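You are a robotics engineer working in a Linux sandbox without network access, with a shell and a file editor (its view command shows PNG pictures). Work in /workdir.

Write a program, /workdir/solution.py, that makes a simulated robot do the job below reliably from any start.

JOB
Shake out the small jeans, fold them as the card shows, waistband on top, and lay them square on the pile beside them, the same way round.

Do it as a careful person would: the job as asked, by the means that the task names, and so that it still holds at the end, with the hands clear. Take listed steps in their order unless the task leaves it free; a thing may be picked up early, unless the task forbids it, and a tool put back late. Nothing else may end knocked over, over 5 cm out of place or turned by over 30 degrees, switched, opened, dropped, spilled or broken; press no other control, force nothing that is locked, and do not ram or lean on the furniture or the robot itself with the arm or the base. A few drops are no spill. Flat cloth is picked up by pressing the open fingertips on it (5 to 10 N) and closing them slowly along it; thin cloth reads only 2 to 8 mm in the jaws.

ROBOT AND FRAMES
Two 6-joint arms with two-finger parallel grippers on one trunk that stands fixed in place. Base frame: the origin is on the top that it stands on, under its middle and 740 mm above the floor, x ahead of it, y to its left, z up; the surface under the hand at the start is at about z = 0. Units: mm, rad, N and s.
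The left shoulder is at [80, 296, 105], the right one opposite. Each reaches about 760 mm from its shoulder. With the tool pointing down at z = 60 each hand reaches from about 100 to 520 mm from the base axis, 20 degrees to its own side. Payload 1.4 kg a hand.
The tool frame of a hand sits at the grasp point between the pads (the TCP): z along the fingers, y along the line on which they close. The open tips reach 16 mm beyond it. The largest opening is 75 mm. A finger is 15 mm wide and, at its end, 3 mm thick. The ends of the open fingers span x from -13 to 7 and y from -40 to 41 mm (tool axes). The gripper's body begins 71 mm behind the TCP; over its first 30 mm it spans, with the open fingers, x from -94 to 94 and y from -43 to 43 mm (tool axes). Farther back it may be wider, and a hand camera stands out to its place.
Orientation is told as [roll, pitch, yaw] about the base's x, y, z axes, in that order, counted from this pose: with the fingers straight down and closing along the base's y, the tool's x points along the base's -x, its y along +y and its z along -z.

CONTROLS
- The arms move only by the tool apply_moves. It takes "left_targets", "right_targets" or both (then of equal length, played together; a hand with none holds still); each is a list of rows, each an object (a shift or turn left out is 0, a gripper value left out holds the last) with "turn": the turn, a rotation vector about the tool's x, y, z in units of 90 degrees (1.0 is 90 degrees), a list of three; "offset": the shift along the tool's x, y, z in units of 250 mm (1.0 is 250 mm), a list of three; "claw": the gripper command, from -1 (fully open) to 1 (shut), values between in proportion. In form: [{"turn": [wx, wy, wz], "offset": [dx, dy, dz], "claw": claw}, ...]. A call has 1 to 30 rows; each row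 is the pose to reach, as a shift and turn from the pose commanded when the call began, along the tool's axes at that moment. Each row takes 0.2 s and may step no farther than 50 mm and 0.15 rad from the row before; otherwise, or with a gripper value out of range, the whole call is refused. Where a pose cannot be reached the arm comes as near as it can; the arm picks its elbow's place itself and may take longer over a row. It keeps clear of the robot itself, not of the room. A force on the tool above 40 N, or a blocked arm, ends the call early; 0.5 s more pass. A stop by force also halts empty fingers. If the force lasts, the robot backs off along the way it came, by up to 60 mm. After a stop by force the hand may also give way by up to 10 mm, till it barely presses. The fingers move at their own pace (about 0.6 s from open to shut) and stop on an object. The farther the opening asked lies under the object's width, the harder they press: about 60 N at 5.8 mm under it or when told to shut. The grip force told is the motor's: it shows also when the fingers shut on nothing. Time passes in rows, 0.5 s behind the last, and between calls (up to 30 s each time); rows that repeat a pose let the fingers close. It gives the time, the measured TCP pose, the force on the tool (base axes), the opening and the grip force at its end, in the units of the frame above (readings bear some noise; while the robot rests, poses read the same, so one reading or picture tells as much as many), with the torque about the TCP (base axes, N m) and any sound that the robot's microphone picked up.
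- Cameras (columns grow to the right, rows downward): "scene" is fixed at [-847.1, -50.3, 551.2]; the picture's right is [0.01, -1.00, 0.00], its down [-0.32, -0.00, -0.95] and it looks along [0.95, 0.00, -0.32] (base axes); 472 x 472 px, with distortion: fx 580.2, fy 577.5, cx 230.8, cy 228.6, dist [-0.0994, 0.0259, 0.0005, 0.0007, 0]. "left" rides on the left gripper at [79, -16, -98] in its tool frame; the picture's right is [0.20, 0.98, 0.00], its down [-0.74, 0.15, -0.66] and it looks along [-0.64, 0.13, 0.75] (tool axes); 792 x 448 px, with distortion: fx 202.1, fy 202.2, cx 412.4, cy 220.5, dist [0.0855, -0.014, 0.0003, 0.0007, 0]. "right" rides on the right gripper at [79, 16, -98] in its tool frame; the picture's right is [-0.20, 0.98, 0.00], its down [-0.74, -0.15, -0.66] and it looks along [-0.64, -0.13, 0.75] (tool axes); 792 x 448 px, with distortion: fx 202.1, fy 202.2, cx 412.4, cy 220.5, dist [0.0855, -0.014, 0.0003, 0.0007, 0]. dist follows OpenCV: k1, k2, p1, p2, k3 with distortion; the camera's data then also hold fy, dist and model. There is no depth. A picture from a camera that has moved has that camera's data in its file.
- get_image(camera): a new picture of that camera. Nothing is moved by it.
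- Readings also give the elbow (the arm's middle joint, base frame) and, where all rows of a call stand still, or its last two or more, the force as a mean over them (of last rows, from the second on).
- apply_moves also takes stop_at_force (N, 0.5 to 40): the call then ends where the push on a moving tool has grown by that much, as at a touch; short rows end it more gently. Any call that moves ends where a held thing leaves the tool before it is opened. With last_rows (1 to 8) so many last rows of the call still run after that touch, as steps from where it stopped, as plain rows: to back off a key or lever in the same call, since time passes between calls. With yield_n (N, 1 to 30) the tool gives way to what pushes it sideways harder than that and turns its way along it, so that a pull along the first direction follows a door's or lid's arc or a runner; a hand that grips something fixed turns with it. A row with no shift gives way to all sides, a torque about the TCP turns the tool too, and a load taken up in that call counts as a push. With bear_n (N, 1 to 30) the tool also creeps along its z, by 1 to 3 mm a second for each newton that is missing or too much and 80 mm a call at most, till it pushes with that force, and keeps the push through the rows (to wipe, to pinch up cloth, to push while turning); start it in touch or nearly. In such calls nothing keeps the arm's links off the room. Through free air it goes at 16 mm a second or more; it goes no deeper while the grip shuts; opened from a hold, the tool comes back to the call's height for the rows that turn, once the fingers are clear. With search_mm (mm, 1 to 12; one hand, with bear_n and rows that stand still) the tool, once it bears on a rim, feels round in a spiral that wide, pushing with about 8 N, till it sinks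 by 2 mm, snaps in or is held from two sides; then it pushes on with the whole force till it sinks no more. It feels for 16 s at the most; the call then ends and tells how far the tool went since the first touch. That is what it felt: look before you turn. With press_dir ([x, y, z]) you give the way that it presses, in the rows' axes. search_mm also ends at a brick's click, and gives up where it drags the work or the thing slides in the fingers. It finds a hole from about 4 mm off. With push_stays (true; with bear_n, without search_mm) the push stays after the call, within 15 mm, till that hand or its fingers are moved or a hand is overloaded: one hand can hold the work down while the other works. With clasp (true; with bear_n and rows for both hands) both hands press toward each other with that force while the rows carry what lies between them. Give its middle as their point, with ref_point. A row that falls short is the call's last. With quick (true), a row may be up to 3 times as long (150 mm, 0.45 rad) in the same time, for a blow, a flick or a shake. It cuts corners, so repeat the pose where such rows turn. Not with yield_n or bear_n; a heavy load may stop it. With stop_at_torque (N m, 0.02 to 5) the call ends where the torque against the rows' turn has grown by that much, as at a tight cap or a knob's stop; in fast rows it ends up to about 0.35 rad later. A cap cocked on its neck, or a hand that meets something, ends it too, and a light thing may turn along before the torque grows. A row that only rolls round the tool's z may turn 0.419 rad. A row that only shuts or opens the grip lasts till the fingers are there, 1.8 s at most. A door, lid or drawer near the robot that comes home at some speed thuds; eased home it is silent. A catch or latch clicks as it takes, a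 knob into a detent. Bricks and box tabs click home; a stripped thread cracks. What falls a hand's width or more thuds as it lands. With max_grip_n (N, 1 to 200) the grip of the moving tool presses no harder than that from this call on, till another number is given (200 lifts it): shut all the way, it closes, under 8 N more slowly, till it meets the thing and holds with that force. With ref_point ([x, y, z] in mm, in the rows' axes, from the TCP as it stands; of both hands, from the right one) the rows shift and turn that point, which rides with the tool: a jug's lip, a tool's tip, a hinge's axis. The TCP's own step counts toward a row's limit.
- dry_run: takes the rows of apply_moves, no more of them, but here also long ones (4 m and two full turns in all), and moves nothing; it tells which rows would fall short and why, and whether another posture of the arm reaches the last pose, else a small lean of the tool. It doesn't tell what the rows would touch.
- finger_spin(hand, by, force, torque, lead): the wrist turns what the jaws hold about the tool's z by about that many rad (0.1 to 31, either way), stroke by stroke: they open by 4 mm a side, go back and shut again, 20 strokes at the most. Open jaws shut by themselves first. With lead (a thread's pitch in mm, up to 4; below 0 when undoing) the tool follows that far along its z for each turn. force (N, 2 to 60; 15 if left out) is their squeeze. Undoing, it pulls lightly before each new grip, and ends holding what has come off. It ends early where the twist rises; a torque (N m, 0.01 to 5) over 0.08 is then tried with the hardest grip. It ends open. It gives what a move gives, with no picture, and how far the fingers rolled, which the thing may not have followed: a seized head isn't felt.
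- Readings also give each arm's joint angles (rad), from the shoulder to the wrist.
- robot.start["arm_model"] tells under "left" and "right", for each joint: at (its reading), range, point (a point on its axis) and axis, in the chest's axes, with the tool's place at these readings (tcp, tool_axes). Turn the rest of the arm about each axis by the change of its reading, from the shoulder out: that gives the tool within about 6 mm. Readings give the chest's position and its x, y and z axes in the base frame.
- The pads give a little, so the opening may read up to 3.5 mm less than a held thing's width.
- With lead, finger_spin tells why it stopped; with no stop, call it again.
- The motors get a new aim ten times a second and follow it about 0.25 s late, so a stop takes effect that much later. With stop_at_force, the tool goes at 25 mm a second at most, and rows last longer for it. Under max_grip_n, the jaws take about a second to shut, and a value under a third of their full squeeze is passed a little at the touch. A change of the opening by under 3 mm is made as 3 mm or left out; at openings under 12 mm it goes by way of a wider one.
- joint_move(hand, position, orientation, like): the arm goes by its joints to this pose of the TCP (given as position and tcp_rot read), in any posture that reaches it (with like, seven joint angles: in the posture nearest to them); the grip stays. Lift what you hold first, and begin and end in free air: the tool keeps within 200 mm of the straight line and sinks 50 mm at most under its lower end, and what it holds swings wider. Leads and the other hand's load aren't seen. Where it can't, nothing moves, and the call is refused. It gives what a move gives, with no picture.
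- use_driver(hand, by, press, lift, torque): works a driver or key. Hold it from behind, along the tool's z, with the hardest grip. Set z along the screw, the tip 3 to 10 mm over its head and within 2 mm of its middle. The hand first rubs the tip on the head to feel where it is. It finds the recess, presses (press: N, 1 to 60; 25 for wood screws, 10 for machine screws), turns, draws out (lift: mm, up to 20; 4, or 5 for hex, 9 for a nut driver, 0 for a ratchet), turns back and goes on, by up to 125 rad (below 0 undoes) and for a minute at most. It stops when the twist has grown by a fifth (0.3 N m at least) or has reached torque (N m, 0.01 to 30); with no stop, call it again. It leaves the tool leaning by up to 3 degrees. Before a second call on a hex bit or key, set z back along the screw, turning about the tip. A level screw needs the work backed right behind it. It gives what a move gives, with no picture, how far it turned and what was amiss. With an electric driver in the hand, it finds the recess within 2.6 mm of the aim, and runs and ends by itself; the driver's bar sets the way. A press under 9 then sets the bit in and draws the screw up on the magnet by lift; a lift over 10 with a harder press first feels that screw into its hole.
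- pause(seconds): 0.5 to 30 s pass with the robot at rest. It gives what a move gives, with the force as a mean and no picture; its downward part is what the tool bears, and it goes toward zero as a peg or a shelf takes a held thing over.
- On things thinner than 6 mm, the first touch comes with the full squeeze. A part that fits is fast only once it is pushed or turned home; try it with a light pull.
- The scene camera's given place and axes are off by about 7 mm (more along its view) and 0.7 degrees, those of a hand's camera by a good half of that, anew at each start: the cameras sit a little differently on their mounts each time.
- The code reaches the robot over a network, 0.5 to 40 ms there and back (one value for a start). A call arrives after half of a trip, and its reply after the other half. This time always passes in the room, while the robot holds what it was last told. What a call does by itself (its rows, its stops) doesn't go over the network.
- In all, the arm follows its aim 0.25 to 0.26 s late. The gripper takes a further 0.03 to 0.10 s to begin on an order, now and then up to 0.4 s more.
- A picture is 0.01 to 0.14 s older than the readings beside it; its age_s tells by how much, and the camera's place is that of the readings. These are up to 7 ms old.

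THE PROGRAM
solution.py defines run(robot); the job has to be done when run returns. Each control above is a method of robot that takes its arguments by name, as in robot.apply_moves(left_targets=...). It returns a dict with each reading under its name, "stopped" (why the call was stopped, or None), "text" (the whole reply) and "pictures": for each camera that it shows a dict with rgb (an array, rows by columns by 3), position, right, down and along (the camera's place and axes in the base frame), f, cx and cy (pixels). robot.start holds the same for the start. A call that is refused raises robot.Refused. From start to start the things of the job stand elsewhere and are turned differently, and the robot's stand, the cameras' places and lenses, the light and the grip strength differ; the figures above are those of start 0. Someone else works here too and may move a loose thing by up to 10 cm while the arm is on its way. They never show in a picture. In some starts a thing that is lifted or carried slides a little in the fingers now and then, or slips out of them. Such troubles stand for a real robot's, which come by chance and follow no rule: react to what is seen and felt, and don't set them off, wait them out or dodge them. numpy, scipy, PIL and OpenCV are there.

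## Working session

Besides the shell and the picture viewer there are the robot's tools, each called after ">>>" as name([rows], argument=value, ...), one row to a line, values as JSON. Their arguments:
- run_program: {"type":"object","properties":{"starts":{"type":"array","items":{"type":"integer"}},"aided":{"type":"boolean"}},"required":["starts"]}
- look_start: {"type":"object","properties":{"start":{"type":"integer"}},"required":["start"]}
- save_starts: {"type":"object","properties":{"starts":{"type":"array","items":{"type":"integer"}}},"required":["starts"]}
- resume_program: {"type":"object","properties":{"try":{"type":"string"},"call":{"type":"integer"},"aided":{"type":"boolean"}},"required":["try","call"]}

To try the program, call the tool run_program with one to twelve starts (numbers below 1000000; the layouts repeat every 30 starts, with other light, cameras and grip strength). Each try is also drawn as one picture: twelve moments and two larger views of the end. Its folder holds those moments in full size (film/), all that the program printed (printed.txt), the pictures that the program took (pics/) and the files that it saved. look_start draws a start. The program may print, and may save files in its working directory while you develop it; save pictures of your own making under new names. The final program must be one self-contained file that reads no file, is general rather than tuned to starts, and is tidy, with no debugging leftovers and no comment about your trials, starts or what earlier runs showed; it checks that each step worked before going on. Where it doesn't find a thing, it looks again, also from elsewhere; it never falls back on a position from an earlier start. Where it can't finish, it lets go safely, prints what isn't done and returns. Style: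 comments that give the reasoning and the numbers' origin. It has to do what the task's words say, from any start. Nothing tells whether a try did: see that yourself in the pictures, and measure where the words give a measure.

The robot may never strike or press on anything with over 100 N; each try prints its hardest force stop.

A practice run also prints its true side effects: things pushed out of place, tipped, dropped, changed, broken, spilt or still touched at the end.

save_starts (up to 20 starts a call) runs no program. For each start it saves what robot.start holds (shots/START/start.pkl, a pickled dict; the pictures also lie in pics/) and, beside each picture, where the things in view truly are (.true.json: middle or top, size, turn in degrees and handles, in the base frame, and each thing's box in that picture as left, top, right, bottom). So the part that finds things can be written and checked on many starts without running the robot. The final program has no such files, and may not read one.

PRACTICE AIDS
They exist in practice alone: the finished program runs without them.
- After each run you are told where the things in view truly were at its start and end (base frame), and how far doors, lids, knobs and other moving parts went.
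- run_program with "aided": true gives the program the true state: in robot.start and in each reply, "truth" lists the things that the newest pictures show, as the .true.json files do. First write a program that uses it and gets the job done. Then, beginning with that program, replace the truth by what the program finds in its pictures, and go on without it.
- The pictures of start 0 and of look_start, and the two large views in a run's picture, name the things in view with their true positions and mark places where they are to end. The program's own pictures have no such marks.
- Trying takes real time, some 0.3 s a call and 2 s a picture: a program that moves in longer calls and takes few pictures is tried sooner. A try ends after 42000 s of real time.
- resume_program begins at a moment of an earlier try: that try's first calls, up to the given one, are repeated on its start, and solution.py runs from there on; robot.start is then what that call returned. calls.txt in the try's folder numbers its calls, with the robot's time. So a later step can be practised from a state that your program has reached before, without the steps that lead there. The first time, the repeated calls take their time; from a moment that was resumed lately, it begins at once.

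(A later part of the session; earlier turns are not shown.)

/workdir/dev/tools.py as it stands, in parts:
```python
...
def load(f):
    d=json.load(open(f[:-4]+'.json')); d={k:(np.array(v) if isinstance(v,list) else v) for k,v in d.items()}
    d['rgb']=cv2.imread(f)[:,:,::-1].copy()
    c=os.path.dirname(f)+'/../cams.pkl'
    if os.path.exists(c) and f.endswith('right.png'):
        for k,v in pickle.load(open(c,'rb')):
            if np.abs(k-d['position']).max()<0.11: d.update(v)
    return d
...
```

```bash
cd /workdir/dev; cat vis.py see.py cal.py fake.py mk.sh grid.py crops.py tools.py mont.py
```

```text
# ---------------------------------------------------------------- camera geometry
def axes_of(pic):
    return np.array([pic["right"], pic["down"], pic["along"]], float)


def project(pic, points):
    c = (np.asarray(points, float) - pic["position"]) @ axes_of(pic).T
    depth = c[..., 2]
    x, y = c[..., 0] / np.maximum(depth, 1e-6), c[..., 1] / np.maximum(depth, 1e-6)
    k1, k2, p1, p2, k3 = pic["dist"]
    r2 = x * x + y * y
    g = 1 + r2 * (k1 + r2 * (k2 + r2 * k3))
    u = pic["f"] * (x * g + 2 * p1 * x * y + p2 * (r2 + 2 * x * x)) + pic["cx"]
    v = pic["fy"] * (y * g + p1 * (r2 + 2 * y * y) + 2 * p2 * x * y) + pic["cy"]
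    bad = (depth < 1) | (r2 > 4.4)
    return np.stack([np.where(bad, -1e4, u), np.where(bad, -1e4, v)], -1)


def rays(pic, pixels):
    K = np.array([[pic["f"], 0, pic["cx"]], [0, pic["fy"], pic["cy"]], [0, 0, 1]])
    n = cv2.undistortPointsIter(np.asarray(pixels, float).reshape(-1, 1, 2), K, np.array(pic["dist"], float),
                                None, None, (cv2.TERM_CRITERIA_COUNT, 20, 0)).reshape(-1, 2)
    return np.c_[n, np.ones(len(n))] @ axes_of(pic)


def on_plane(pic, pixels, z):
    d = rays(pic, pixels)
    return pic["position"] + d * ((z - pic["position"][2]) / d[:, 2])[:, None]

# What the hand hides of the right camera's picture with the jaws nearly shut (pixels).
HAND_OUTLINE = np.array([(390, 196), (430, 180), (508, 280), (526, 330), (562, 328), (562, 448), (284, 448), (284, 360),
                         (330, 328), (334, 293)])


class Chart:
    """The work area seen from above, at 2 mm a cell: rows run along x, columns along y."""
    CELL, LOW, HIGH = 2.0, np.array([-60.0, -760.0]), np.array([760.0, 300.0])
    POINTS = np.stack(np.meshgrid(np.arange(LOW[0], HIGH[0], CELL), np.arange(LOW[1], HIGH[1], CELL), indexing="ij"), -1)

    def __init__(self, pic, z=6.0):
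        rgb = cv2.GaussianBlur(pic["rgb"].astype(np.float32), (0, 0), 0.6)
        free = np.ones(rgb.shape[:2], np.uint8)
        cv2.fillPoly(free, [HAND_OUTLINE], 0)
        free[[0, 1, -2, -1]] = free[:, [0, 1, -2, -1]] = 0
        uv = project(pic, np.dstack([self.POINTS, np.full(self.POINTS.shape[:2], z)])).astype(np.float32)
        self.rgb = cv2.remap(rgb, uv, None, cv2.INTER_LINEAR)
        self.seen = cv2.remap(free, uv, None, cv2.INTER_NEAREST) > 0
        self.seen &= np.linalg.norm(self.POINTS - pic["position"][:2], axis=-1) < 2.0 * pic["position"][2]
        blue = np.log((self.rgb[..., 2] + 8) / (self.rgb[..., 0] + 8))
        light = self.rgb.sum(-1)
        self.blue = blue - np.median(blue[self.seen & (light > np.percentile(light[self.seen], 70))])
        self.denim = self.seen & (ndimage.gaussian_filter(self.blue, 0.7) > 0.14)

    def at(self, layer, points):
        cells = (np.asarray(points) - self.LOW) / self.CELL
        return ndimage.map_coordinates(layer.astype(np.float32), np.moveaxis(cells, -1, 0), order=1)


HEM = 104.0


def find_hem(chart, near, out, within=60.0, turn=0.7):
    """Middle of a leg's end, the way it points, and how well it fits."""
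    sign = np.where(chart.seen, np.where(chart.denim, 1.0, -1.0), 0.0)
    side = np.arange(-54, 6, 6.0)
    across = np.arange(-HEM / 2 + 4, HEM / 2 - 3, 6.0)
    rim = np.r_[np.c_[0 * across, across], np.c_[side[:-1], HEM / 2 - side[:-1] * 0.02], np.c_[side[:-1], -HEM / 2 + side[:-1] * 0.02]]
    normal = np.r_[np.tile([1, 0], (len(across), 1)), np.tile([0, 1], (len(side) - 1, 1)), np.tile([0, -1], (len(side) - 1, 1))]
    probes = np.concatenate([rim + d * normal for d in (-9, -3, 3, 9)])
    want = np.repeat([1, 1, -1, -1], len(rim))
    centre, angle = np.asarray(near, float), out
    for step, reach_mm, reach_rad in ((5.0, within, turn), (1.0, 5.0, 0.1)):
        grid = np.arange(-reach_mm, reach_mm + 0.1, step)
        places = centre + np.stack(np.meshgrid(grid, grid), -1).reshape(-1, 2)
        angles = angle + np.arange(-reach_rad, reach_rad + 0.01, step / 50)
        fit = np.array([(chart.at(sign, places[:, None] + probes @ turn_about(2, a)[:2, :2].T) * want).mean(-1) for a in angles])
        i, j = np.unravel_index(fit.argmax(), fit.shape)
        centre, angle = places[j], angles[i]
    return centre, angle, fit.max()


# ------------------------------------------------------------------ calibration
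# The hand lies degrees from where it is read, which is centimetres in a picture
# from 40 cm. The table's mottling must look the same from every posture; that
# gives the joints' hidden angles, and with them the true camera and fingertips.
def moved(pic, error):
    """The picture with its camera shifted (mm) and turned (rad), both in base axes."""
    right, down, along = axes_of(pic) @ rotmat(error[3:]).T
    return dict(pic, position=pic["position"] + error[:3], right=right, down=down, along=along)


def camera_error(q, bias, shift, mount):
    """How the right camera lies off its told pose, with a further bias and shift on top of those known."""
    p0, R0 = as_read("right", q)
    p1, R1 = fk("right", q + bias)
    off = camera_pose("right", p1 + shift + R1 @ mount[:3], R1)[0] - camera_pose("right", p0, R0)[0]
    return np.r_[off, rotvec(R1 @ rotmat(mount[3:]) @ R0.T)]


def grain(chart):
    """The mottling of the bare table, and where it shows."""
    light = np.log(chart.rgb.sum(-1) + 20)
    bare = (chart.seen & (ndimage.gaussian_filter(light, 1) > np.percentile(light[chart.seen], 75) - 0.42)
            & (abs(ndimage.gaussian_filter(chart.blue, 1.5)) < 0.07))
    bare = cv2.erode(bare.astype(np.float32), np.ones((9, 9)))
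    fine, broad = (cv2.GaussianBlur(light * bare, (0, 0), s) / (cv2.GaussianBlur(bare, (0, 0), s) + 1e-4) for s in (1.2, 4))
    spots = (fine - broad) * bare
    return np.clip(spots / (np.sqrt((spots ** 2).sum() / (bare.sum() + 1)) + 1e-6), -3, 3).astype(np.float32), bare


def same_spots(a, b, search, half=20):
    """Pairs of places where two charts show the same patch of table."""
    pairs, wide = [], half + search
    for i in range(wide, a[0].shape[0] - wide, half):
        for j in range(wide, a[0].shape[1] - wide, half):
            patch = np.s_[i - half:i + half + 1, j - half:j + half + 1]
            if min(a[1][patch].mean(), b[1][patch].mean()) < 0.5:
                continue
            fit = cv2.matchTemplate(b[0][i - wide:i + wide + 1, j - wide:j + wide + 1], a[0][patch], cv2.TM_CCORR_NORMED)
            r, c = np.unravel_index(fit.argmax(), fit.shape)
            if fit[r, c] > 0.35 and 0 < r < 2 * search and 0 < c < 2 * search:
                peak = [(v[0] - v[2]) / (2 * (v[0] + v[2]) - 4 * v[1] - 1e-9) for v in (fit[r - 1:r + 2, c], fit[r, c - 1:c + 2])]
                pairs.append([Chart.POINTS[i, j], Chart.POINTS[i, j] + Chart.CELL * (np.array([r, c]) - search + peak)])
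    return np.reshape(pairs, (-1, 2, 2))


def calibrate(rig, pics):
    """Find the right arm's bias from pictures taken before any was known; returns them corrected, or None."""
    home = pics[0]["joints"]
    spread = np.r_[1e-4, 0.008, 0.008, 0.05, 0.05, 0.05, 4.0, [2.0] * 3, [0.005] * 3]     # as the robot's data tell

    def model(x):
        # The fingertips are read nearly right where the arm starts, which ties the chart to the base.
        x = x * spread
        return x[:6], fk("right", home)[0] - fk("right", home + x[:6])[0] + x[6] * UP, x[7:]

    def corrected(x):
        return [moved(p, camera_error(p["joints"], *model(x))) for p in pics]

    def gaps(x):
        now = corrected(x)
        return np.concatenate([hit(now[i], a) - hit(now[j], b) for i, j, a, b in links])

    def hit(pic, sight):
        d = sight @ axes_of(pic)
        return (pic["position"] - d * pic["position"][2] / d[:, 2:])[:, :2]

    def misfit(x, scale):
        g = gaps(x) / scale
        size = np.linalg.norm(g, axis=1, keepdims=True) + 1e-9
        return np.r_[0.5 * (g / size * np.sqrt(np.log1p(size ** 2))).ravel(), x]

    x = np.zeros(len(spread))
    for search, scales in ((32, (12.0, 4.0)), (10, (2.5,)), (5, (1.5,))):
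        now = corrected(x)
        grains = [grain(Chart(p, 0.0)) for p in now]
        links = []
        for i in range(len(now)):
            for j in range(i):
                pairs = same_spots(grains[i], grains[j], search)
                sights = [(np.c_[pairs[:, k], np.zeros(len(pairs))] - p["position"]) @ axes_of(p).T for k, p in enumerate((now[i], now[j]))]
                links.append((i, j, *sights))
        if sum(len(link[2]) for link in links) < 25:
            return None
        for scale in scales:
            x = least_squares(misfit, x, args=(scale,), max_nfev=30).x
    size = np.linalg.norm(gaps(x), axis=1)
    log('calibration', len(size), np.median(size).round(2), np.degrees(model(x)[0]).round(1), model(x)[1].round(1), (model(x)[2] * ([1] * 3 + [57.3] * 3)).round(1))
    if np.median(size) > 4.0:
        return None
    now = corrected(x)
    BIAS["right"], SHIFT["right"], rig.mount = model(x)
    return now
# kinematic stand-in for the robot: checks that the program runs, no cloth
import sys,os,pickle,json,runpy,time,numpy as np
st=int(sys.argv[1]); d=f'/workdir/tmp/fake_start{st}'; os.makedirs(d,exist_ok=True); os.chdir(d)
G=runpy.run_path('/workdir/solution.py')
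OLD=runpy.run_path('/workdir/dev/base_v1.py')
class Fake:
    class Refused(Exception): pass
    def __init__(s):
        s.start=pickle.load(open(f'/workdir/shots/{st%30}/start.pkl','rb')); T={}
        for c in('scene','left','right'):
            for t in json.load(open(f'/workdir/shots/{st%30}/pics/000_{c}.true.json'))['things']: T[t['name'],t['centre'][2]]=t
        s.start['truth']=list(T.values()); s.s=dict(s.start)
    def apply_moves(s,quick=False,**k):
        s.s=dict(s.s); txt=''
        for side in('left','right'):
            rows=k.get(side+'_targets')
            if not rows: continue
            p0=np.array(s.s[side+'_position']); R0=G['rpy'](*s.s[side+'_tcp_rot'])
            pp,RR=p0,R0; assert len(rows)<=30
            for i,r in enumerate(rows):
                p=p0+R0@np.array(r['offset'])*250; R=R0@G['rotmat'](np.array(r['turn'])*np.pi/2); q,m=OLD['ik'](side,p,R)
                if m<-0.02: txt+=f' reach {side} {i} {m:.2f}'
                k3=3 if quick else 1
                assert np.linalg.norm(p-pp)<=50*k3 and np.linalg.norm(G['rotvec'](RR.T@R))<=.15*k3,(i,np.linalg.norm(p-pp),np.linalg.norm(G['rotvec'](RR.T@R)))
                pp,RR=p,R
            g=1 if side=='right' else -1
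            s.s[side+'_position']=p; s.s[side+'_tcp_rot']=G['Rotation'].from_matrix(R@G['TOOL_DOWN']).as_euler('xyz')
            s.s[side+'_joint angles']=[g*q[0],q[1],0,q[2]+np.pi/2,q[3]+np.pi/2,g*q[4]+np.pi/2,g*q[5]]; s.s[side+'_gripper_width']=max(8,round(37.5*(1-r['claw'])))
            n=len(rows)
        s.s['t']=round(s.s['t']+n*.2+.5,1); s.s['text']=txt; return s.s
    def get_image(s,camera): return {'pictures':{camera:s.start['pictures'][camera]},'truth':s.start['truth']}
    def pause(s,seconds): return s.s
G['run'](Fake())
#!/bin/bash
# usage: mk.sh part1 part2 ... -> solution.py
cd /workdir/dev; cat "$@" > ../solution.py; python3 -m py_compile ../solution.py
# grid.py RUN "k1,k2,.." starts... : plan views (rows=starts, cols=k-th right picture) with truth marks. env O,S,B (box x0,x1,y0,y1),K,Z
exec(open('/workdir/dev/tools.py').read())
run=sys.argv[1]; ks=list(map(int,sys.argv[2].split(','))); S=float(os.environ.get('S',.55)); b=list(map(int,os.environ.get('B','40,520,-520,140').split(','))); X,Y=b[:2],b[2:]
rows=[]
for s in sys.argv[3:]:
    d=glob.glob(f'/workdir/runs/{run}_*start{s}')[0]; fs=[f for f in sorted(glob.glob(d+'/pics/*right.png')) if '/000_' not in f]; L=[l for l in open(d+'/log.txt') if 'pic right' in l]; r=[]
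    for k in ks:
        if not -len(fs)<=k<len(fs): r.append(np.zeros((len(np.arange(X[1],X[0],-1/S)),len(np.arange(Y[1],Y[0],-1/S)),3),np.uint8)); continue
        im=plan(load(fs[k]),z=float(os.environ.get('Z',10)),x=X,y=Y,s=S,grid=0); l=L[k]
        if '{' in l:
            t=eval(l[l.index('{'):])
            for q,c in zip(t['own_corners']+[t['neck']],[(0,255,0),(255,255,0),(0,0,255),(255,0,255),(0,255,255)]): mark(im,q,X,Y,S,c)
        cv2.putText(im,f'{s}:{k}',(5,16),0,.5,(0,0,255),2); r.append(im)
    rows.append(np.hstack(r))
K=int(os.environ.get('K',1))
while len(rows)%K: rows.append(rows[0]*0)
cv2.imwrite('/workdir/tmp/'+os.environ.get('O','a')+'.png',np.vstack([np.hstack(rows[i:i+K]) for i in range(0,len(rows),K)]))
# crops.py RUN cam "i,j,k" x0,y0,x1,y1 scale starts... : rows = starts, columns = pictures
import sys,glob,cv2,numpy as np,os
run,cam,idx,box,sc=sys.argv[1:6]; x0,y0,x1,y1=map(int,box.split(',')); sc=float(sc); rows=[]
for s in sys.argv[6:]:
    fs=sorted(glob.glob(f'/workdir/runs/{run}_start{s}/pics/*_{cam}.png'))[1:]; r=[]
    for i in map(int,idx.split(',')):
        im=cv2.imread(fs[i])[y0:y1,x0:x1] if -len(fs)<=i<len(fs) else np.zeros((y1-y0,x1-x0,3),np.uint8)
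        im=cv2.resize(im,None,fx=sc,fy=sc,interpolation=cv2.INTER_AREA if sc<1 else cv2.INTER_CUBIC); cv2.putText(im,f'{s}:{i}',(3,14),0,.5,(0,0,255),1); r.append(im)
    rows.append(np.hstack(r))
k=int(os.environ.get('K',1))
while len(rows)%k: rows.append(rows[0]*0)
cv2.imwrite('/workdir/tmp/'+os.environ.get('O','a')+'.png',np.vstack([np.hstack(rows[i:i+k]) for i in range(0,len(rows),k)]))
import sys,json,pickle,glob,os
exec(open('/workdir/dev/base.py').read()); exec(open('/workdir/dev/vis.py').read())
np.set_printoptions(precision=2,suppress=True,linewidth=170)
def load(f):
    d=json.load(open(f[:-4]+'.json')); d={k:(np.array(v) if isinstance(v,list) else v) for k,v in d.items()}
    d['rgb']=cv2.imread(f)[:,:,::-1].copy()
    c=os.path.dirname(f)+'/../cams.pkl'
    if os.path.exists(c) and f.endswith('right.png'):
        for k,v in pickle.load(open(c,'rb')):
            if np.abs(k-d['position']).max()<0.11: d.update(v)
    return d
def plan(pic,z=0,x=(-250,750),y=(-750,450),s=1.0,grid=100):
    X,Y=np.meshgrid(np.arange(x[1],x[0],-1/s),np.arange(y[1],y[0],-1/s),indexing='ij')
    uv=project(pic,np.stack([X,Y,np.full_like(X,z)],-1)).astype(np.float32)
    im=cv2.remap(pic['rgb'][:,:,::-1],uv[...,0],uv[...,1],cv2.INTER_CUBIC)
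    if grid:
        o=im.copy()
        for gx in range(-1000,1000,grid):
            r=int((x[1]-gx)*s); cv2.line(o,(0,r),(9999,r),(0,255,255),1); cv2.putText(im,str(gx),(2,r-2),0,.4,(0,0,255)); cv2.putText(o,str(gx),(2,r-2),0,.4,(0,0,255))
            c=int((y[1]-gx)*s); cv2.line(o,(c,0),(c,9999),(0,255,255),1); cv2.putText(im,str(gx),(c+2,12),0,.4,(0,0,255)); cv2.putText(o,str(gx),(c+2,12),0,.4,(0,0,255))
        im=cv2.addWeighted(im,.7,o,.3,0)
    return im
def mark(im,p,x=(-250,750),y=(-750,450),s=1.0,col=(0,0,255),txt=None):
    q=(int((y[1]-p[1])*s),int((x[1]-p[0])*s)); cv2.circle(im,q,3,col,-1)
    if txt: cv2.putText(im,txt,q,0,.45,col)
import sys,cv2,numpy as np
# mont.py out cols scale files...
out,cols,sc=sys.argv[1],int(sys.argv[2]),float(sys.argv[3])
ims=[]
for f in sys.argv[4:]:
    im=cv2.imread(f); im=cv2.resize(im,None,fx=sc,fy=sc,interpolation=cv2.INTER_AREA if sc<1 else cv2.INTER_CUBIC)
    cv2.putText(im,f.split('/')[-1][:-4],(4,16),0,0.5,(0,0,255),1); ims.append(im)
H=max(i.shape[0] for i in ims); W=max(i.shape[1] for i in ims)
ims=[cv2.copyMakeBorder(i,0,H-i.shape[0],0,W-i.shape[1],0) for i in ims]
while len(ims)%cols: ims.append(np.zeros_like(ims[0]))
cv2.imwrite(out,np.vstack([np.hstack(ims[r:r+cols]) for r in range(0,len(ims),cols)]))
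```

View /workdir/start0/pics/000_scene.png

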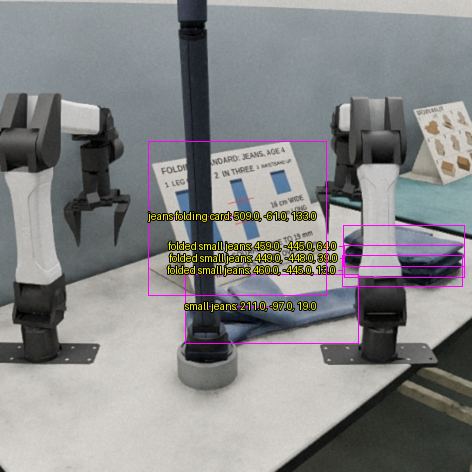

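```bash
cd /workdir; ls runs runs/* | head -80; ls tmp | head -50
```

```text
runs:
003_start0
004_start0
005_start17
006_start12
006_start16
006_start18
006_start8
007_start107
007_start137
007_start167
007_start17
007_start197
007_start227
007_start257
007_start287
007_start317
007_start347
007_start47
007_start77
008_start0
008_start125
008_start156
008_start187
008_start218
008_start249
008_start287
008_start31
008_start317
008_start347
008_start62
008_start94
009_start102
009_start12
009_start132
009_start162
009_start192
009_start222
009_start252
009_start282
009_start312
009_start342
009_start42
009_start72
010_start0
010_start124
010_start155
010_start186
010_start217
010_start248
010_start279
010_start31
010_start310
010_start341
010_start62
010_start93
011_start112
011_start128
011_start162
011_start198
011_start232
011_start248
011_start282
011_start318
011_start352
011_start42
011_start78
011_start8
012_start112
012_start144
012_start175
012_start190
012_start210
012_start248
012_start282
012_start318
012_start352
012_start42
012_start78
012_start8
a.png
b.png
c.png
dev_v1
fake_start0
fake_start107
fake_start12
fake_start124
fake_start125
fake_start132
fake_start137
fake_start15
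fake_start155
fake_start156
fake_start167
fake_start17
fake_start186
fake_start187
fake_start190
fake_start197
fake_start217
fake_start218
fake_start222
fake_start227
fake_start248
fake_start249
fake_start252
fake_start257
fake_start27
fake_start279
fake_start282
fake_start287
fake_start31
fake_start310
fake_start312
fake_start317
fake_start335
fake_start341
fake_start342
fake_start347
fake_start42
fake_start47
fake_start62
fake_start77
fake_start8
fake_start93
fake_start94
log.txt
m0.png
m1.png
```

```bash
cd /workdir; O=a S=0.6 python3 dev/grid.py 012 "3,4,5,6,7" 112 318 42 175; cat runs/012_start112/log.txt | cut -c1-200 | head -90
```

```text
1 move t 5.0 wall 4 | tip [396, -296, 106] F [0.1, -0.2, -1.4] w 74.9 
2 move t 8.6 wall 6 | tip [541, -497, 346] F [-2.4, 2.6, -3.7] w 13.9 
3 pic right {'top_z': 74, 'own_corners': [[234, -402, 10], [323, -138, 5], [312, -142, 8], [219, -70, 2]], 'neck': [301, -47, 3]}
4 move t 10.6 wall 10 | tip [346, -315, 315] F [1.0, -0.1, 1.8] w 13.9 
5 pic right {'top_z': 74, 'own_corners': [[234, -402, 10], [323, -138, 5], [312, -142, 8], [219, -70, 2]], 'neck': [301, -47, 3]}
6 move t 14.4 wall 14 | tip [221, -153, 237] F [0.0, -0.4, -0.4] w 13.9 
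7 pic right {'top_z': 74, 'own_corners': [[234, -402, 10], [323, -138, 5], [312, -142, 8], [219, -70, 2]], 'neck': [301, -47, 3]}
8 move t 17.0 wall 17 | tip [255, -96, 311] F [0.5, -0.5, -0.5] w 13.9 
9 pic right {'top_z': 74, 'own_corners': [[234, -402, 10], [323, -138, 5], [312, -142, 8], [219, -70, 2]], 'neck': [301, -47, 3]}
calibration 197 2.04 [ 0.   0.1 -0.1 -1.3 -3.3  3.3] [ -5.9 -12.2   2.2] [ 4.   0.2 -2.9  0.2  0.1  0. ]
 plan 2.7 tip err [0, 0, 0, 0, 1, 0, 0] x err [0, 0, 2, 16, 18, 1, 6] tilt [0, 0, 2, 34, 21, -7, -1]
10 move t 24.9 wall 40 | tip [333, -126, 31] F [0.3, 0.2, 0.4] w 74.9 
  hover err [0.1 1.4 2.7] dq [ 0.  -0.3 -0.2  0.2 -0.2  0.6]
11 move t 26.1 wall 60 | tip [332, -127, 6] F [-0.1, -0.9, 6.7] w 74.9 
  contact err [-1.   0.5 -0.5]
12 move t 27.8 wall 107 | tip [332, -122, 6] F [-0.8, 0.4, 5.4] w 7.9 
HELD 7.9 err [-0.   6.   0.2]
13 move t 32.5 wall 244 | tip [207, -410, 48] F [-0.5, 2.3, -0.7] w 7.3 
14 move t 34.4 wall 278 | tip [209, -413, 126] F [0.2, 0.4, -2.0] w 49.8 
15 move t 36.8 wall 280 | tip [250, -100, 321] F [-0.5, -0.4, -1.3] w 13.9 
16 pic right {'top_z': 74, 'own_corners': [[234, -402, 9], [190, -396, 3], [312, -144, 12], [219, -70, 2]], 'neck': [301, -48, 4]}
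spread 0 55 0 hand 1.0
 plan 25.3 tip err [0, 0, 0, 1, 1, 0, 0, 0, 0, 0, 0] x err [1, 0, 1, 54, 22, 1, 9, 0, 0, 0, 4] tilt [1, 0, 2, -32, -99, -85, -20, -24, -24, -20, -14]
17 move t 45.8 wall 291 | tip [321, -88, 28] F [-0.6, 0.4, 0.3] w 44.9 
  hover err [2.1 1.2 2.8] dq [ 0.   0.  -0.7  0.3  0.3  0.1]
18 move t 46.8 wall 292 | tip [318, -90, 23] F [-0.9, -0.9, -0.9] w 44.9 
  hover err [-1.  -1.1 -1.9] dq [-0.1  0.   0.4 -0.2 -0.1  0. ]
19 move t 47.9 wall 307 | tip [316, -89, 5] F [1.0, 0.8, 8.3] w 44.9 
  contact err [-2.  -0.2  2.4]
20 move t 49.6 wall 351 | tip [307, -95, 6] F [-1.1, 0.1, 8.7] w 2.3 
HELD 2.3 err [-11.1  -5.7   2.5]
21 move t 55.1 wall 462 | tip [200, -67, 660] F [1.1, 1.3, -0.1] w 2.3 
22 move t 58.0 wall 508 | tip [197, -66, 660] F [-1.2, -0.9, -3.9] w 2.3 
23 pic scene {'top_z': 663, 'own_corners': [[209, -50, 2], [152, -70, 47], [211, -76, 624], [267, -58, 507]], 'neck': [272, -82, 516]}
24 move t 62.4 wall 600 | tip [264, -222, 171] F [-0.2, 0.5, 0.3] w 2.0 
25 pic scene {'top_z': 173, 'own_corners': [[225, -57, 2], [160, -85, 1], [266, -241, 133], [326, -113, 26]], 'neck': [312, -184, 33]}
26 move t 64.2 wall 645 | tip [311, -326, 21] F [-2.9, 1.0, -0.1] w 2.0 
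27 move t 66.1 wall 679 | tip [331, -354, 106] F [1.6, 0.2, 0.5] w 30.0 
28 move t 70.1 wall 682 | tip [324, -205, 320] F [-0.1, -0.3, -0.2] w 14.2 
29 pic right {'top_z': 59, 'own_corners': [[235, -60, 2], [174, -98, 1], [278, -334, 12], [360, -139, 15]], 'neck': [333, -225, 4]}
BAND 211.53959440256097
 plan 1.4 tip err [0, 0, 0, 0, 0, 0, 0, 0] x err [0, 0, 0, 0, 0, 0, 1, 2] tilt [0, 0, -2, -3, -6, -9, -8, -3]
30 move t 75.0 wall 699 | tip [250, -325, 27] F [-0.1, 0.4, 1.0] w 45.2 
  hover err [0.8 1.  2.3] dq [ 0.3 -0.4 -0.3  0.3  0.1  0.5]
31 move t 76.2 wall 726 | tip [250, -325, 3] F [-1.0, -0.3, 5.7] w 44.9 
  contact err [1.  0.8 0.2]
32 move t 83.2 wall 894 | tip [251, -323, 3] F [0.4, 1.0, 8.1] w 2.6 
HELD 2.6 err [ 1.9  3.2 -0.1]
33 move t 86.0 wall 964 | tip [323, -143, 17] F [-0.7, -1.3, 0.1] w 2.6 
34 move t 87.9 wall 1015 | tip [335, -118, 104] F [0.9, 0.2, -0.2] w 24.8 
35 move t 90.9 wall 1031 | tip [324, -204, 323] F [0.2, 0.2, 0.8] w 13.5 
36 pic right {'top_z': 61, 'own_corners': [[235, -60, 2], [175, -99, 1], [359, -164, 37], [366, -134, 16]], 'neck': [343, -223, 4]}
 plan 37.5 tip err [0, 0, 0, 1, 1, 0, 0, 0, 0, 0, 0, 0] x err [0, 0, 1, 25, 7, 2, 10, 11, 1, 0, 0, 4] tilt [0, 0, 1, -68, -108, -92, 29, 19, 16, 25, 21, 15]
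37 move t 100.5 wall 1055 | tip [349, -186, 30] F [-0.5, 0.9, 0.1] w 44.6 
  hover err [ 0.  -1.7  3.7] dq [-0.2 -1.   0.4 -0.1  0.1  0.3]
38 move t 101.6 wall 1088 | tip [348, -186, 7] F [-0.6, -1.8, 6.2] w 44.6 
  contact err [-0.8 -1.3  3.1]
39 move t 103.4 wall 1143 | tip [347, -186, 8] F [-0.2, 0.4, 8.4] w 5.3 
HELD 5.3 err [-2.  -1.9  3.9]
40 move t 108.8 wall 1278 | tip [136, 73, 655] F [0.1, -0.4, -4.9] w 4.0 
41 move t 111.7 wall 1335 | tip [134, 73, 660] F [-0.9, -1.1, -3.6] w 4.0 
42 pic scene {'top_z': 660, 'own_corners': [[102, 34, 4], [136, 161, 66], [159, 78, 647], [140, -4, 513]], 'neck': [122, 20, 592]}
43 move t 117.5 wall 1456 | tip [317, -313, 235] F [0.4, 0.4, -0.4] w 4.0 
44 pic scene {'top_z': 251, 'own_corners': [[137, 29, 2], [110, 112, 3], [330, -295, 248], [345, -355, 81]], 'neck': [326, -341, 183]}
45 pic right {'top_z': 251, 'own_corners': [[137, 29, 2], [110, 112, 3], [330, -295, 248], [344, -355, 81]], 'neck': [326, -341, 183]}
46 move t 119.9 wall 1522 | tip [226, -121, 27] F [-1.1, -1.9, -0.1] w 4.0 
47 move t 121.9 wall 1570 | tip [212, -94, 115] F [1.2, 0.7, 0.9] w 30.0 
48 move t 125.6 wall 1580 | tip [249, -98, 321] F [0.3, 0.2, 1.2] w 13.9 
49 pic right {'top_z': 73, 'own_corners': [[137, 29, 2], [112, 113, 2], [235, -97, 11], [275, -269, 63]], 'neck': [240, -180, 69]}
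50 move t 127.0 wall 1582 | tip [324, -205, 321] F [0.6, -0.1, 2.0] w 13.9 
51 pic right {'top_z': 73, 'own_corners': [[137, 29, 2], [112, 113, 2], [235, -97, 11], [275, -269, 63]], 'neck': [240, -180, 69]}
fold at 357.58500291119736 [-82.69861345  68.35520342]
 plan 7.0 tip err [0, 0, 0, 0, 1, 0, 0, 0, 0, 0, 0, 0, 0] x err [0, 0, 0, 9, 25, 7, 0, 1, 0, 0, 1, 1, 6] tilt [0, 0, 0, 37, 70, 84, 81, 57, 47, 36, 29, 30, 32]
52 move t 135.5 wall 1613 | tip [288, -271, 32] F [0.1, 0.2, 1.3] w 74.9 
  hover err [-0.1 -1.3  4.8] dq [-0.6 -0.9 -0.4  0.9 -0.5 -0.3]
53 move t 136.7 wall 1646 | tip [290, -270, 14] F [-0.2, -1.4, 13.4] w 74.6 
  contact err [1.5 0.1 8.9]
54 move t 138.4 wall 1709 | tip [290, -264, 12] F [-1.5, 0.1, 16.5] w 7.3 
HELD 7.3 err [2.4 6.1 6.9]
55 move t 143.7 wall 1853 | tip [428, -547, 491] F [0.5, -1.9, 0.5] w 6.3 
56 pic scene {'top_z': 494, 'own_corners': [[338, -484, 2], [318, -362, 2], [497, -498, 337], [391, -564, 488]], 'neck': [459, -513, 443]}
57 move t 146.1 wall 1919 | tip [573, -398, 296] F [-2.5, 0.8, -3.9] w 6.3 
58 pic scene {'top_z': 312, 'own_corners': [[319, -494, 2], [316, -362, 2], [630, -333, 139], [546, -413, 311]], 'neck': [603, -358, 244]}
59 move t 148.7 wall 1999 | tip [424, -549, 112] F [0.3, 1.4, -0.3] w 6.3 
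60 pic right {'top_z': 149, 'own_corners': [[319, -494, 2], [316, -362, 2], [587, -482, 125], [403, -549, 136]], 'neck': [477, -509, 128]}
61 move t 150.7 wall 2054 | tip [398, -579, 197] F [0.0, -1.0, -0.2] w 45.2 
62 move t 152.9 wall 2066 | tip [535, -505, 357] F [2.7, -2.4, 1.4] w 14.2 
63 pic right {'top_z': 145, 'own_corners': [[319, -494, 2], [316, -362, 2], [596, -485, 103], [407, -549, 131]], 'neck': [495, -526, 130]}
```

View /workdir/tmp/a.png

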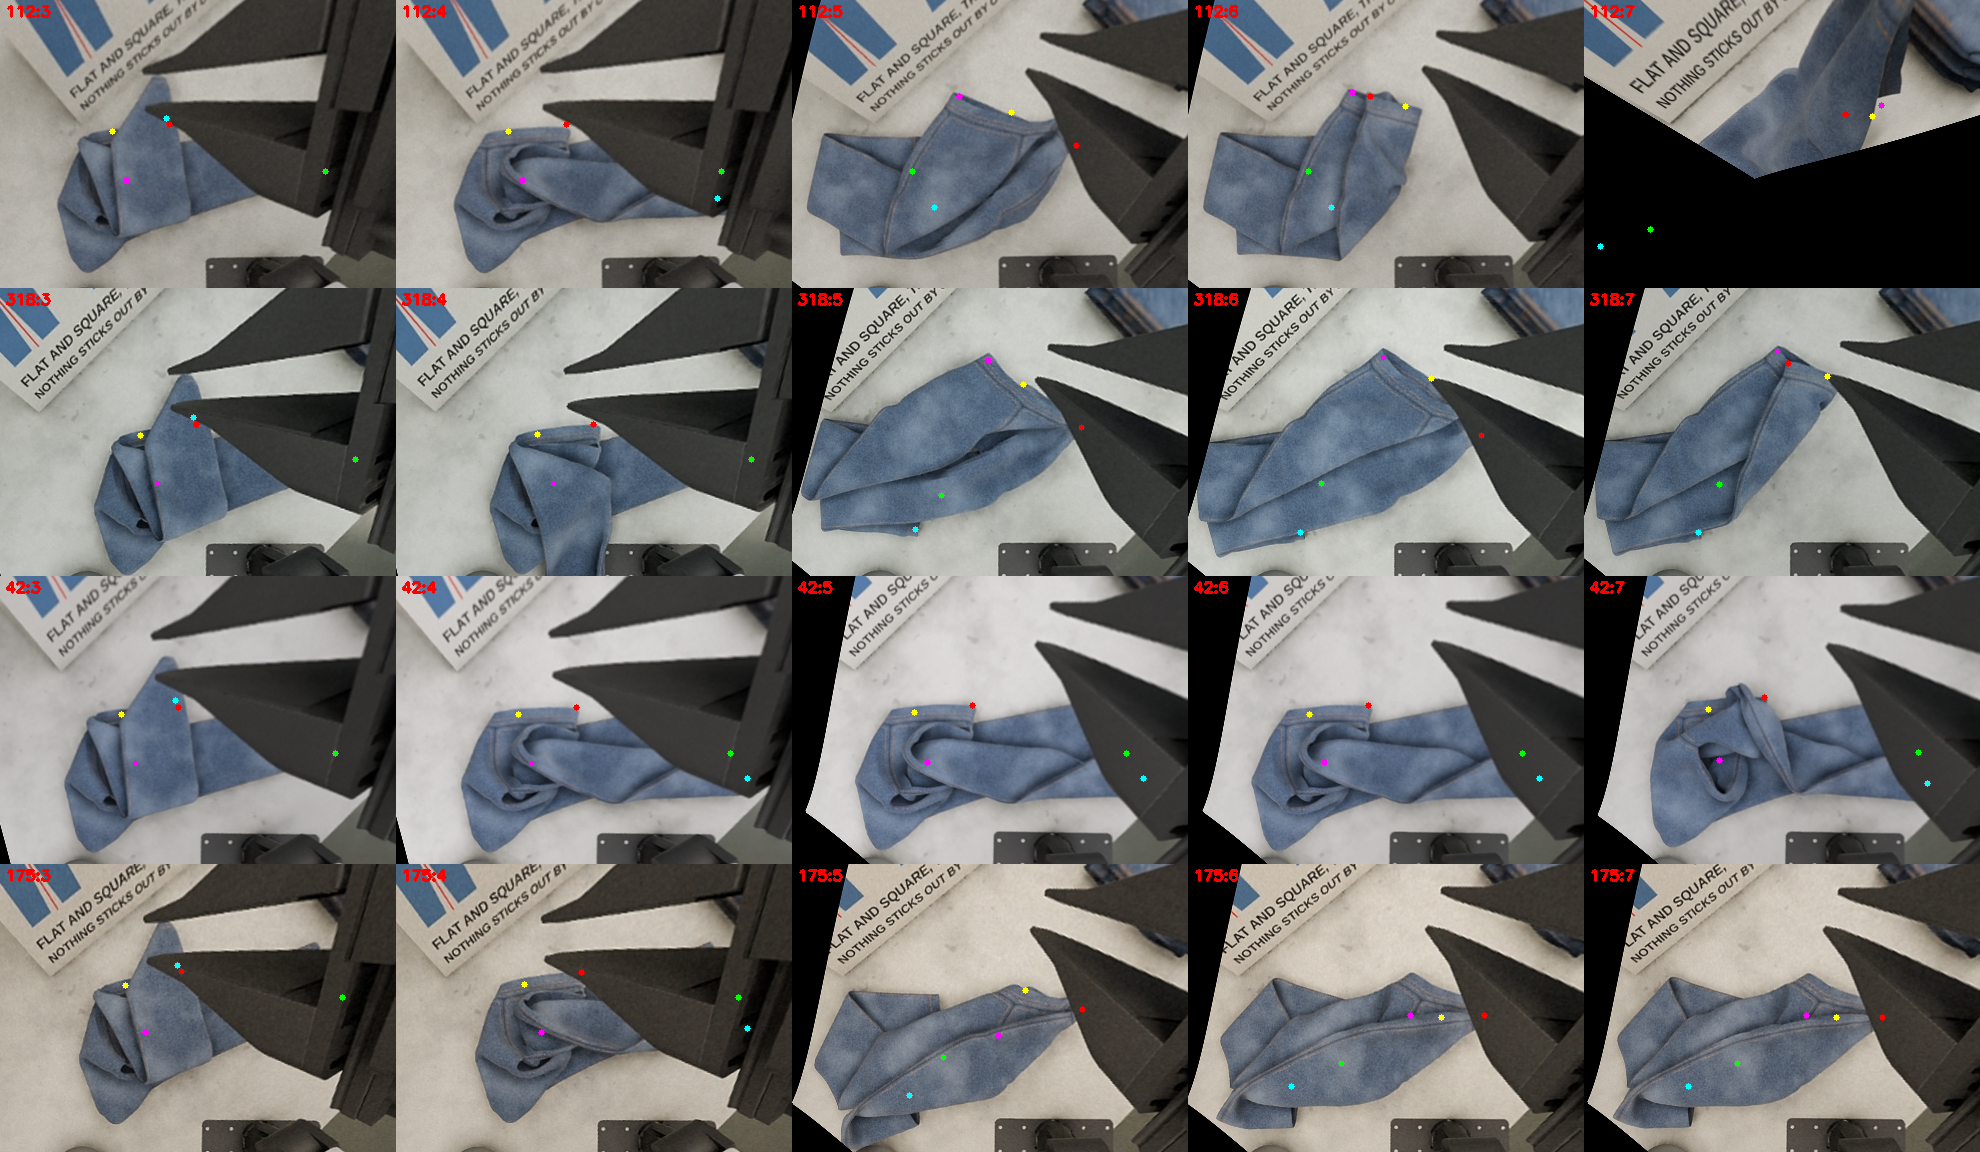

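```bash
cd /workdir; sed -n 22,34p runs/012_start112/calls.txt | cut -c1-200; ls runs/012_start112; python3 -c "
import pickle;print(pickle.load(open('runs/012_start112/cal.pkl','rb')))"; cat runs/012_start112/pics/000_left.json; cat shots/22/pics/000_scene.true.json | head -c 2500
```

```text
22 58.0 s apply_moves
23 58.0 s get_image
24 62.4 s apply_moves
25 62.4 s get_image
26 64.2 s apply_moves
27 66.1 s apply_moves
28 70.1 s apply_moves
29 70.1 s get_image
30 75.0 s apply_moves
31 76.2 s apply_moves
32 83.2 s apply_moves
33 86.0 s apply_moves
34 87.9 s apply_moves
cal.pkl
calls.txt
cams.pkl
film
film.png
log.txt
pics
printed.txt
solution.py
({'left': array([0., 0., 0., 0., 0., 0.]), 'right': array([ 1.15633941e-08,  1.39003747e-03, -1.88148188e-03, -2.27665118e-02,
       -5.80600289e-02,  5.78500531e-02])}, {'left': array([0., 0., 0.]), 'right': array([ -5.86897999, -12.24139413,   2.18857868])}, array([ 3.99676315e+00,  1.51732321e-01, -2.94982033e+00,  3.44609718e-03,
        1.32523203e-03,  8.67591132e-04]))
{"position": [220.5, 227.2, 231.3], "right": [-0.2035, 0.979, 0.0022], "down": [0.748, 0.1541, 0.6456], "along": [0.6317, 0.133, -0.7637], "f": 202.1, "cx": 412.4, "cy": 220.5, "fy": 202.2, "dist": [0.0855, -0.014, 0.0003, 0.0007, 0], "model": "radial", "age_s": 0.028}{"time_s": 0.0, "things": [{"name": "small jeans", "centre": [228.0, -111.0, 19.0], "corners": [[79.0, -7.0, 20.0], [234.0, -402.0, 10.0], [333.0, -368.0, 9.0], [286.0, 3.0, 30.0]], "top_z": 74.0, "own_corners": [[234.0, -402.0, 10.0], [323.0, -138.0, 5.0], [312.0, -142.0, 8.0], [219.0, -70.0, 2.0]], "lies_open": 0.39, "neck": [301.0, -47.0, 3.0], "box": [198, 267, 349, 314]}, {"name": "folded small jeans", "centre": [494.0, -481.0, 64.0], "size": [186.0, 241.0, 26.0], "yaw": -45.0, "tilt": 0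, "foot_top_z": [52.0, 77.0], "box": [298, 224, 383, 250]}, {"name": "folded small jeans", "centre": [484.0, -484.0, 39.0], "size": [186.0, 241.0, 26.0], "yaw": -44.0, "tilt": 0, "foot_top_z": [24.0, 53.0], "box": [300, 240, 384, 258]}, {"name": "jeans folding card", "centre": [532.0, -91.0, 133.0], "size": [420.0, 193.0, 265.0], "yaw": -49.0, "tilt": 0, "foot_top_z": [0.0, 265.0], "box": [154, 170, 280, 286]}, {"name": "folded small jeans", "centre": [495.0, -481.0, 13.0], "size": [186.0, 241.0, 26.0], "yaw": -46.0, "tilt": 0, "foot_top_z": [-1.0, 27.0], "box": [298, 248, 383, 265]}]}
```

```bash
cd /workdir; ls runs/012_start112/pics | head -50; python3 dev/mont.py tmp/a.png 2 1.0 $(ls runs/012_start112/pics/*right.png | sed -n '7p;9p') start0/pics/000_left.png start0/pics/000_right.png
```

```text
000_left.json
000_left.png
000_right.json
000_right.png
000_scene.json
000_scene.png
004_right.json
004_right.png
006_right.json
006_right.png
009_right.json
009_right.png
011_right.json
011_right.png
020_right.json
020_right.png
029_scene.json
029_scene.png
031_scene.json
031_scene.png
036_right.json
036_right.png
046_right.json
046_right.png
054_scene.json
054_scene.png
056_scene.json
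056_scene.png
057_right.json
057_right.png
062_right.json
062_right.png
064_right.json
064_right.png
071_scene.json
071_scene.png
073_scene.json
073_scene.png
075_right.json
075_right.png
078_right.json
078_right.png
```

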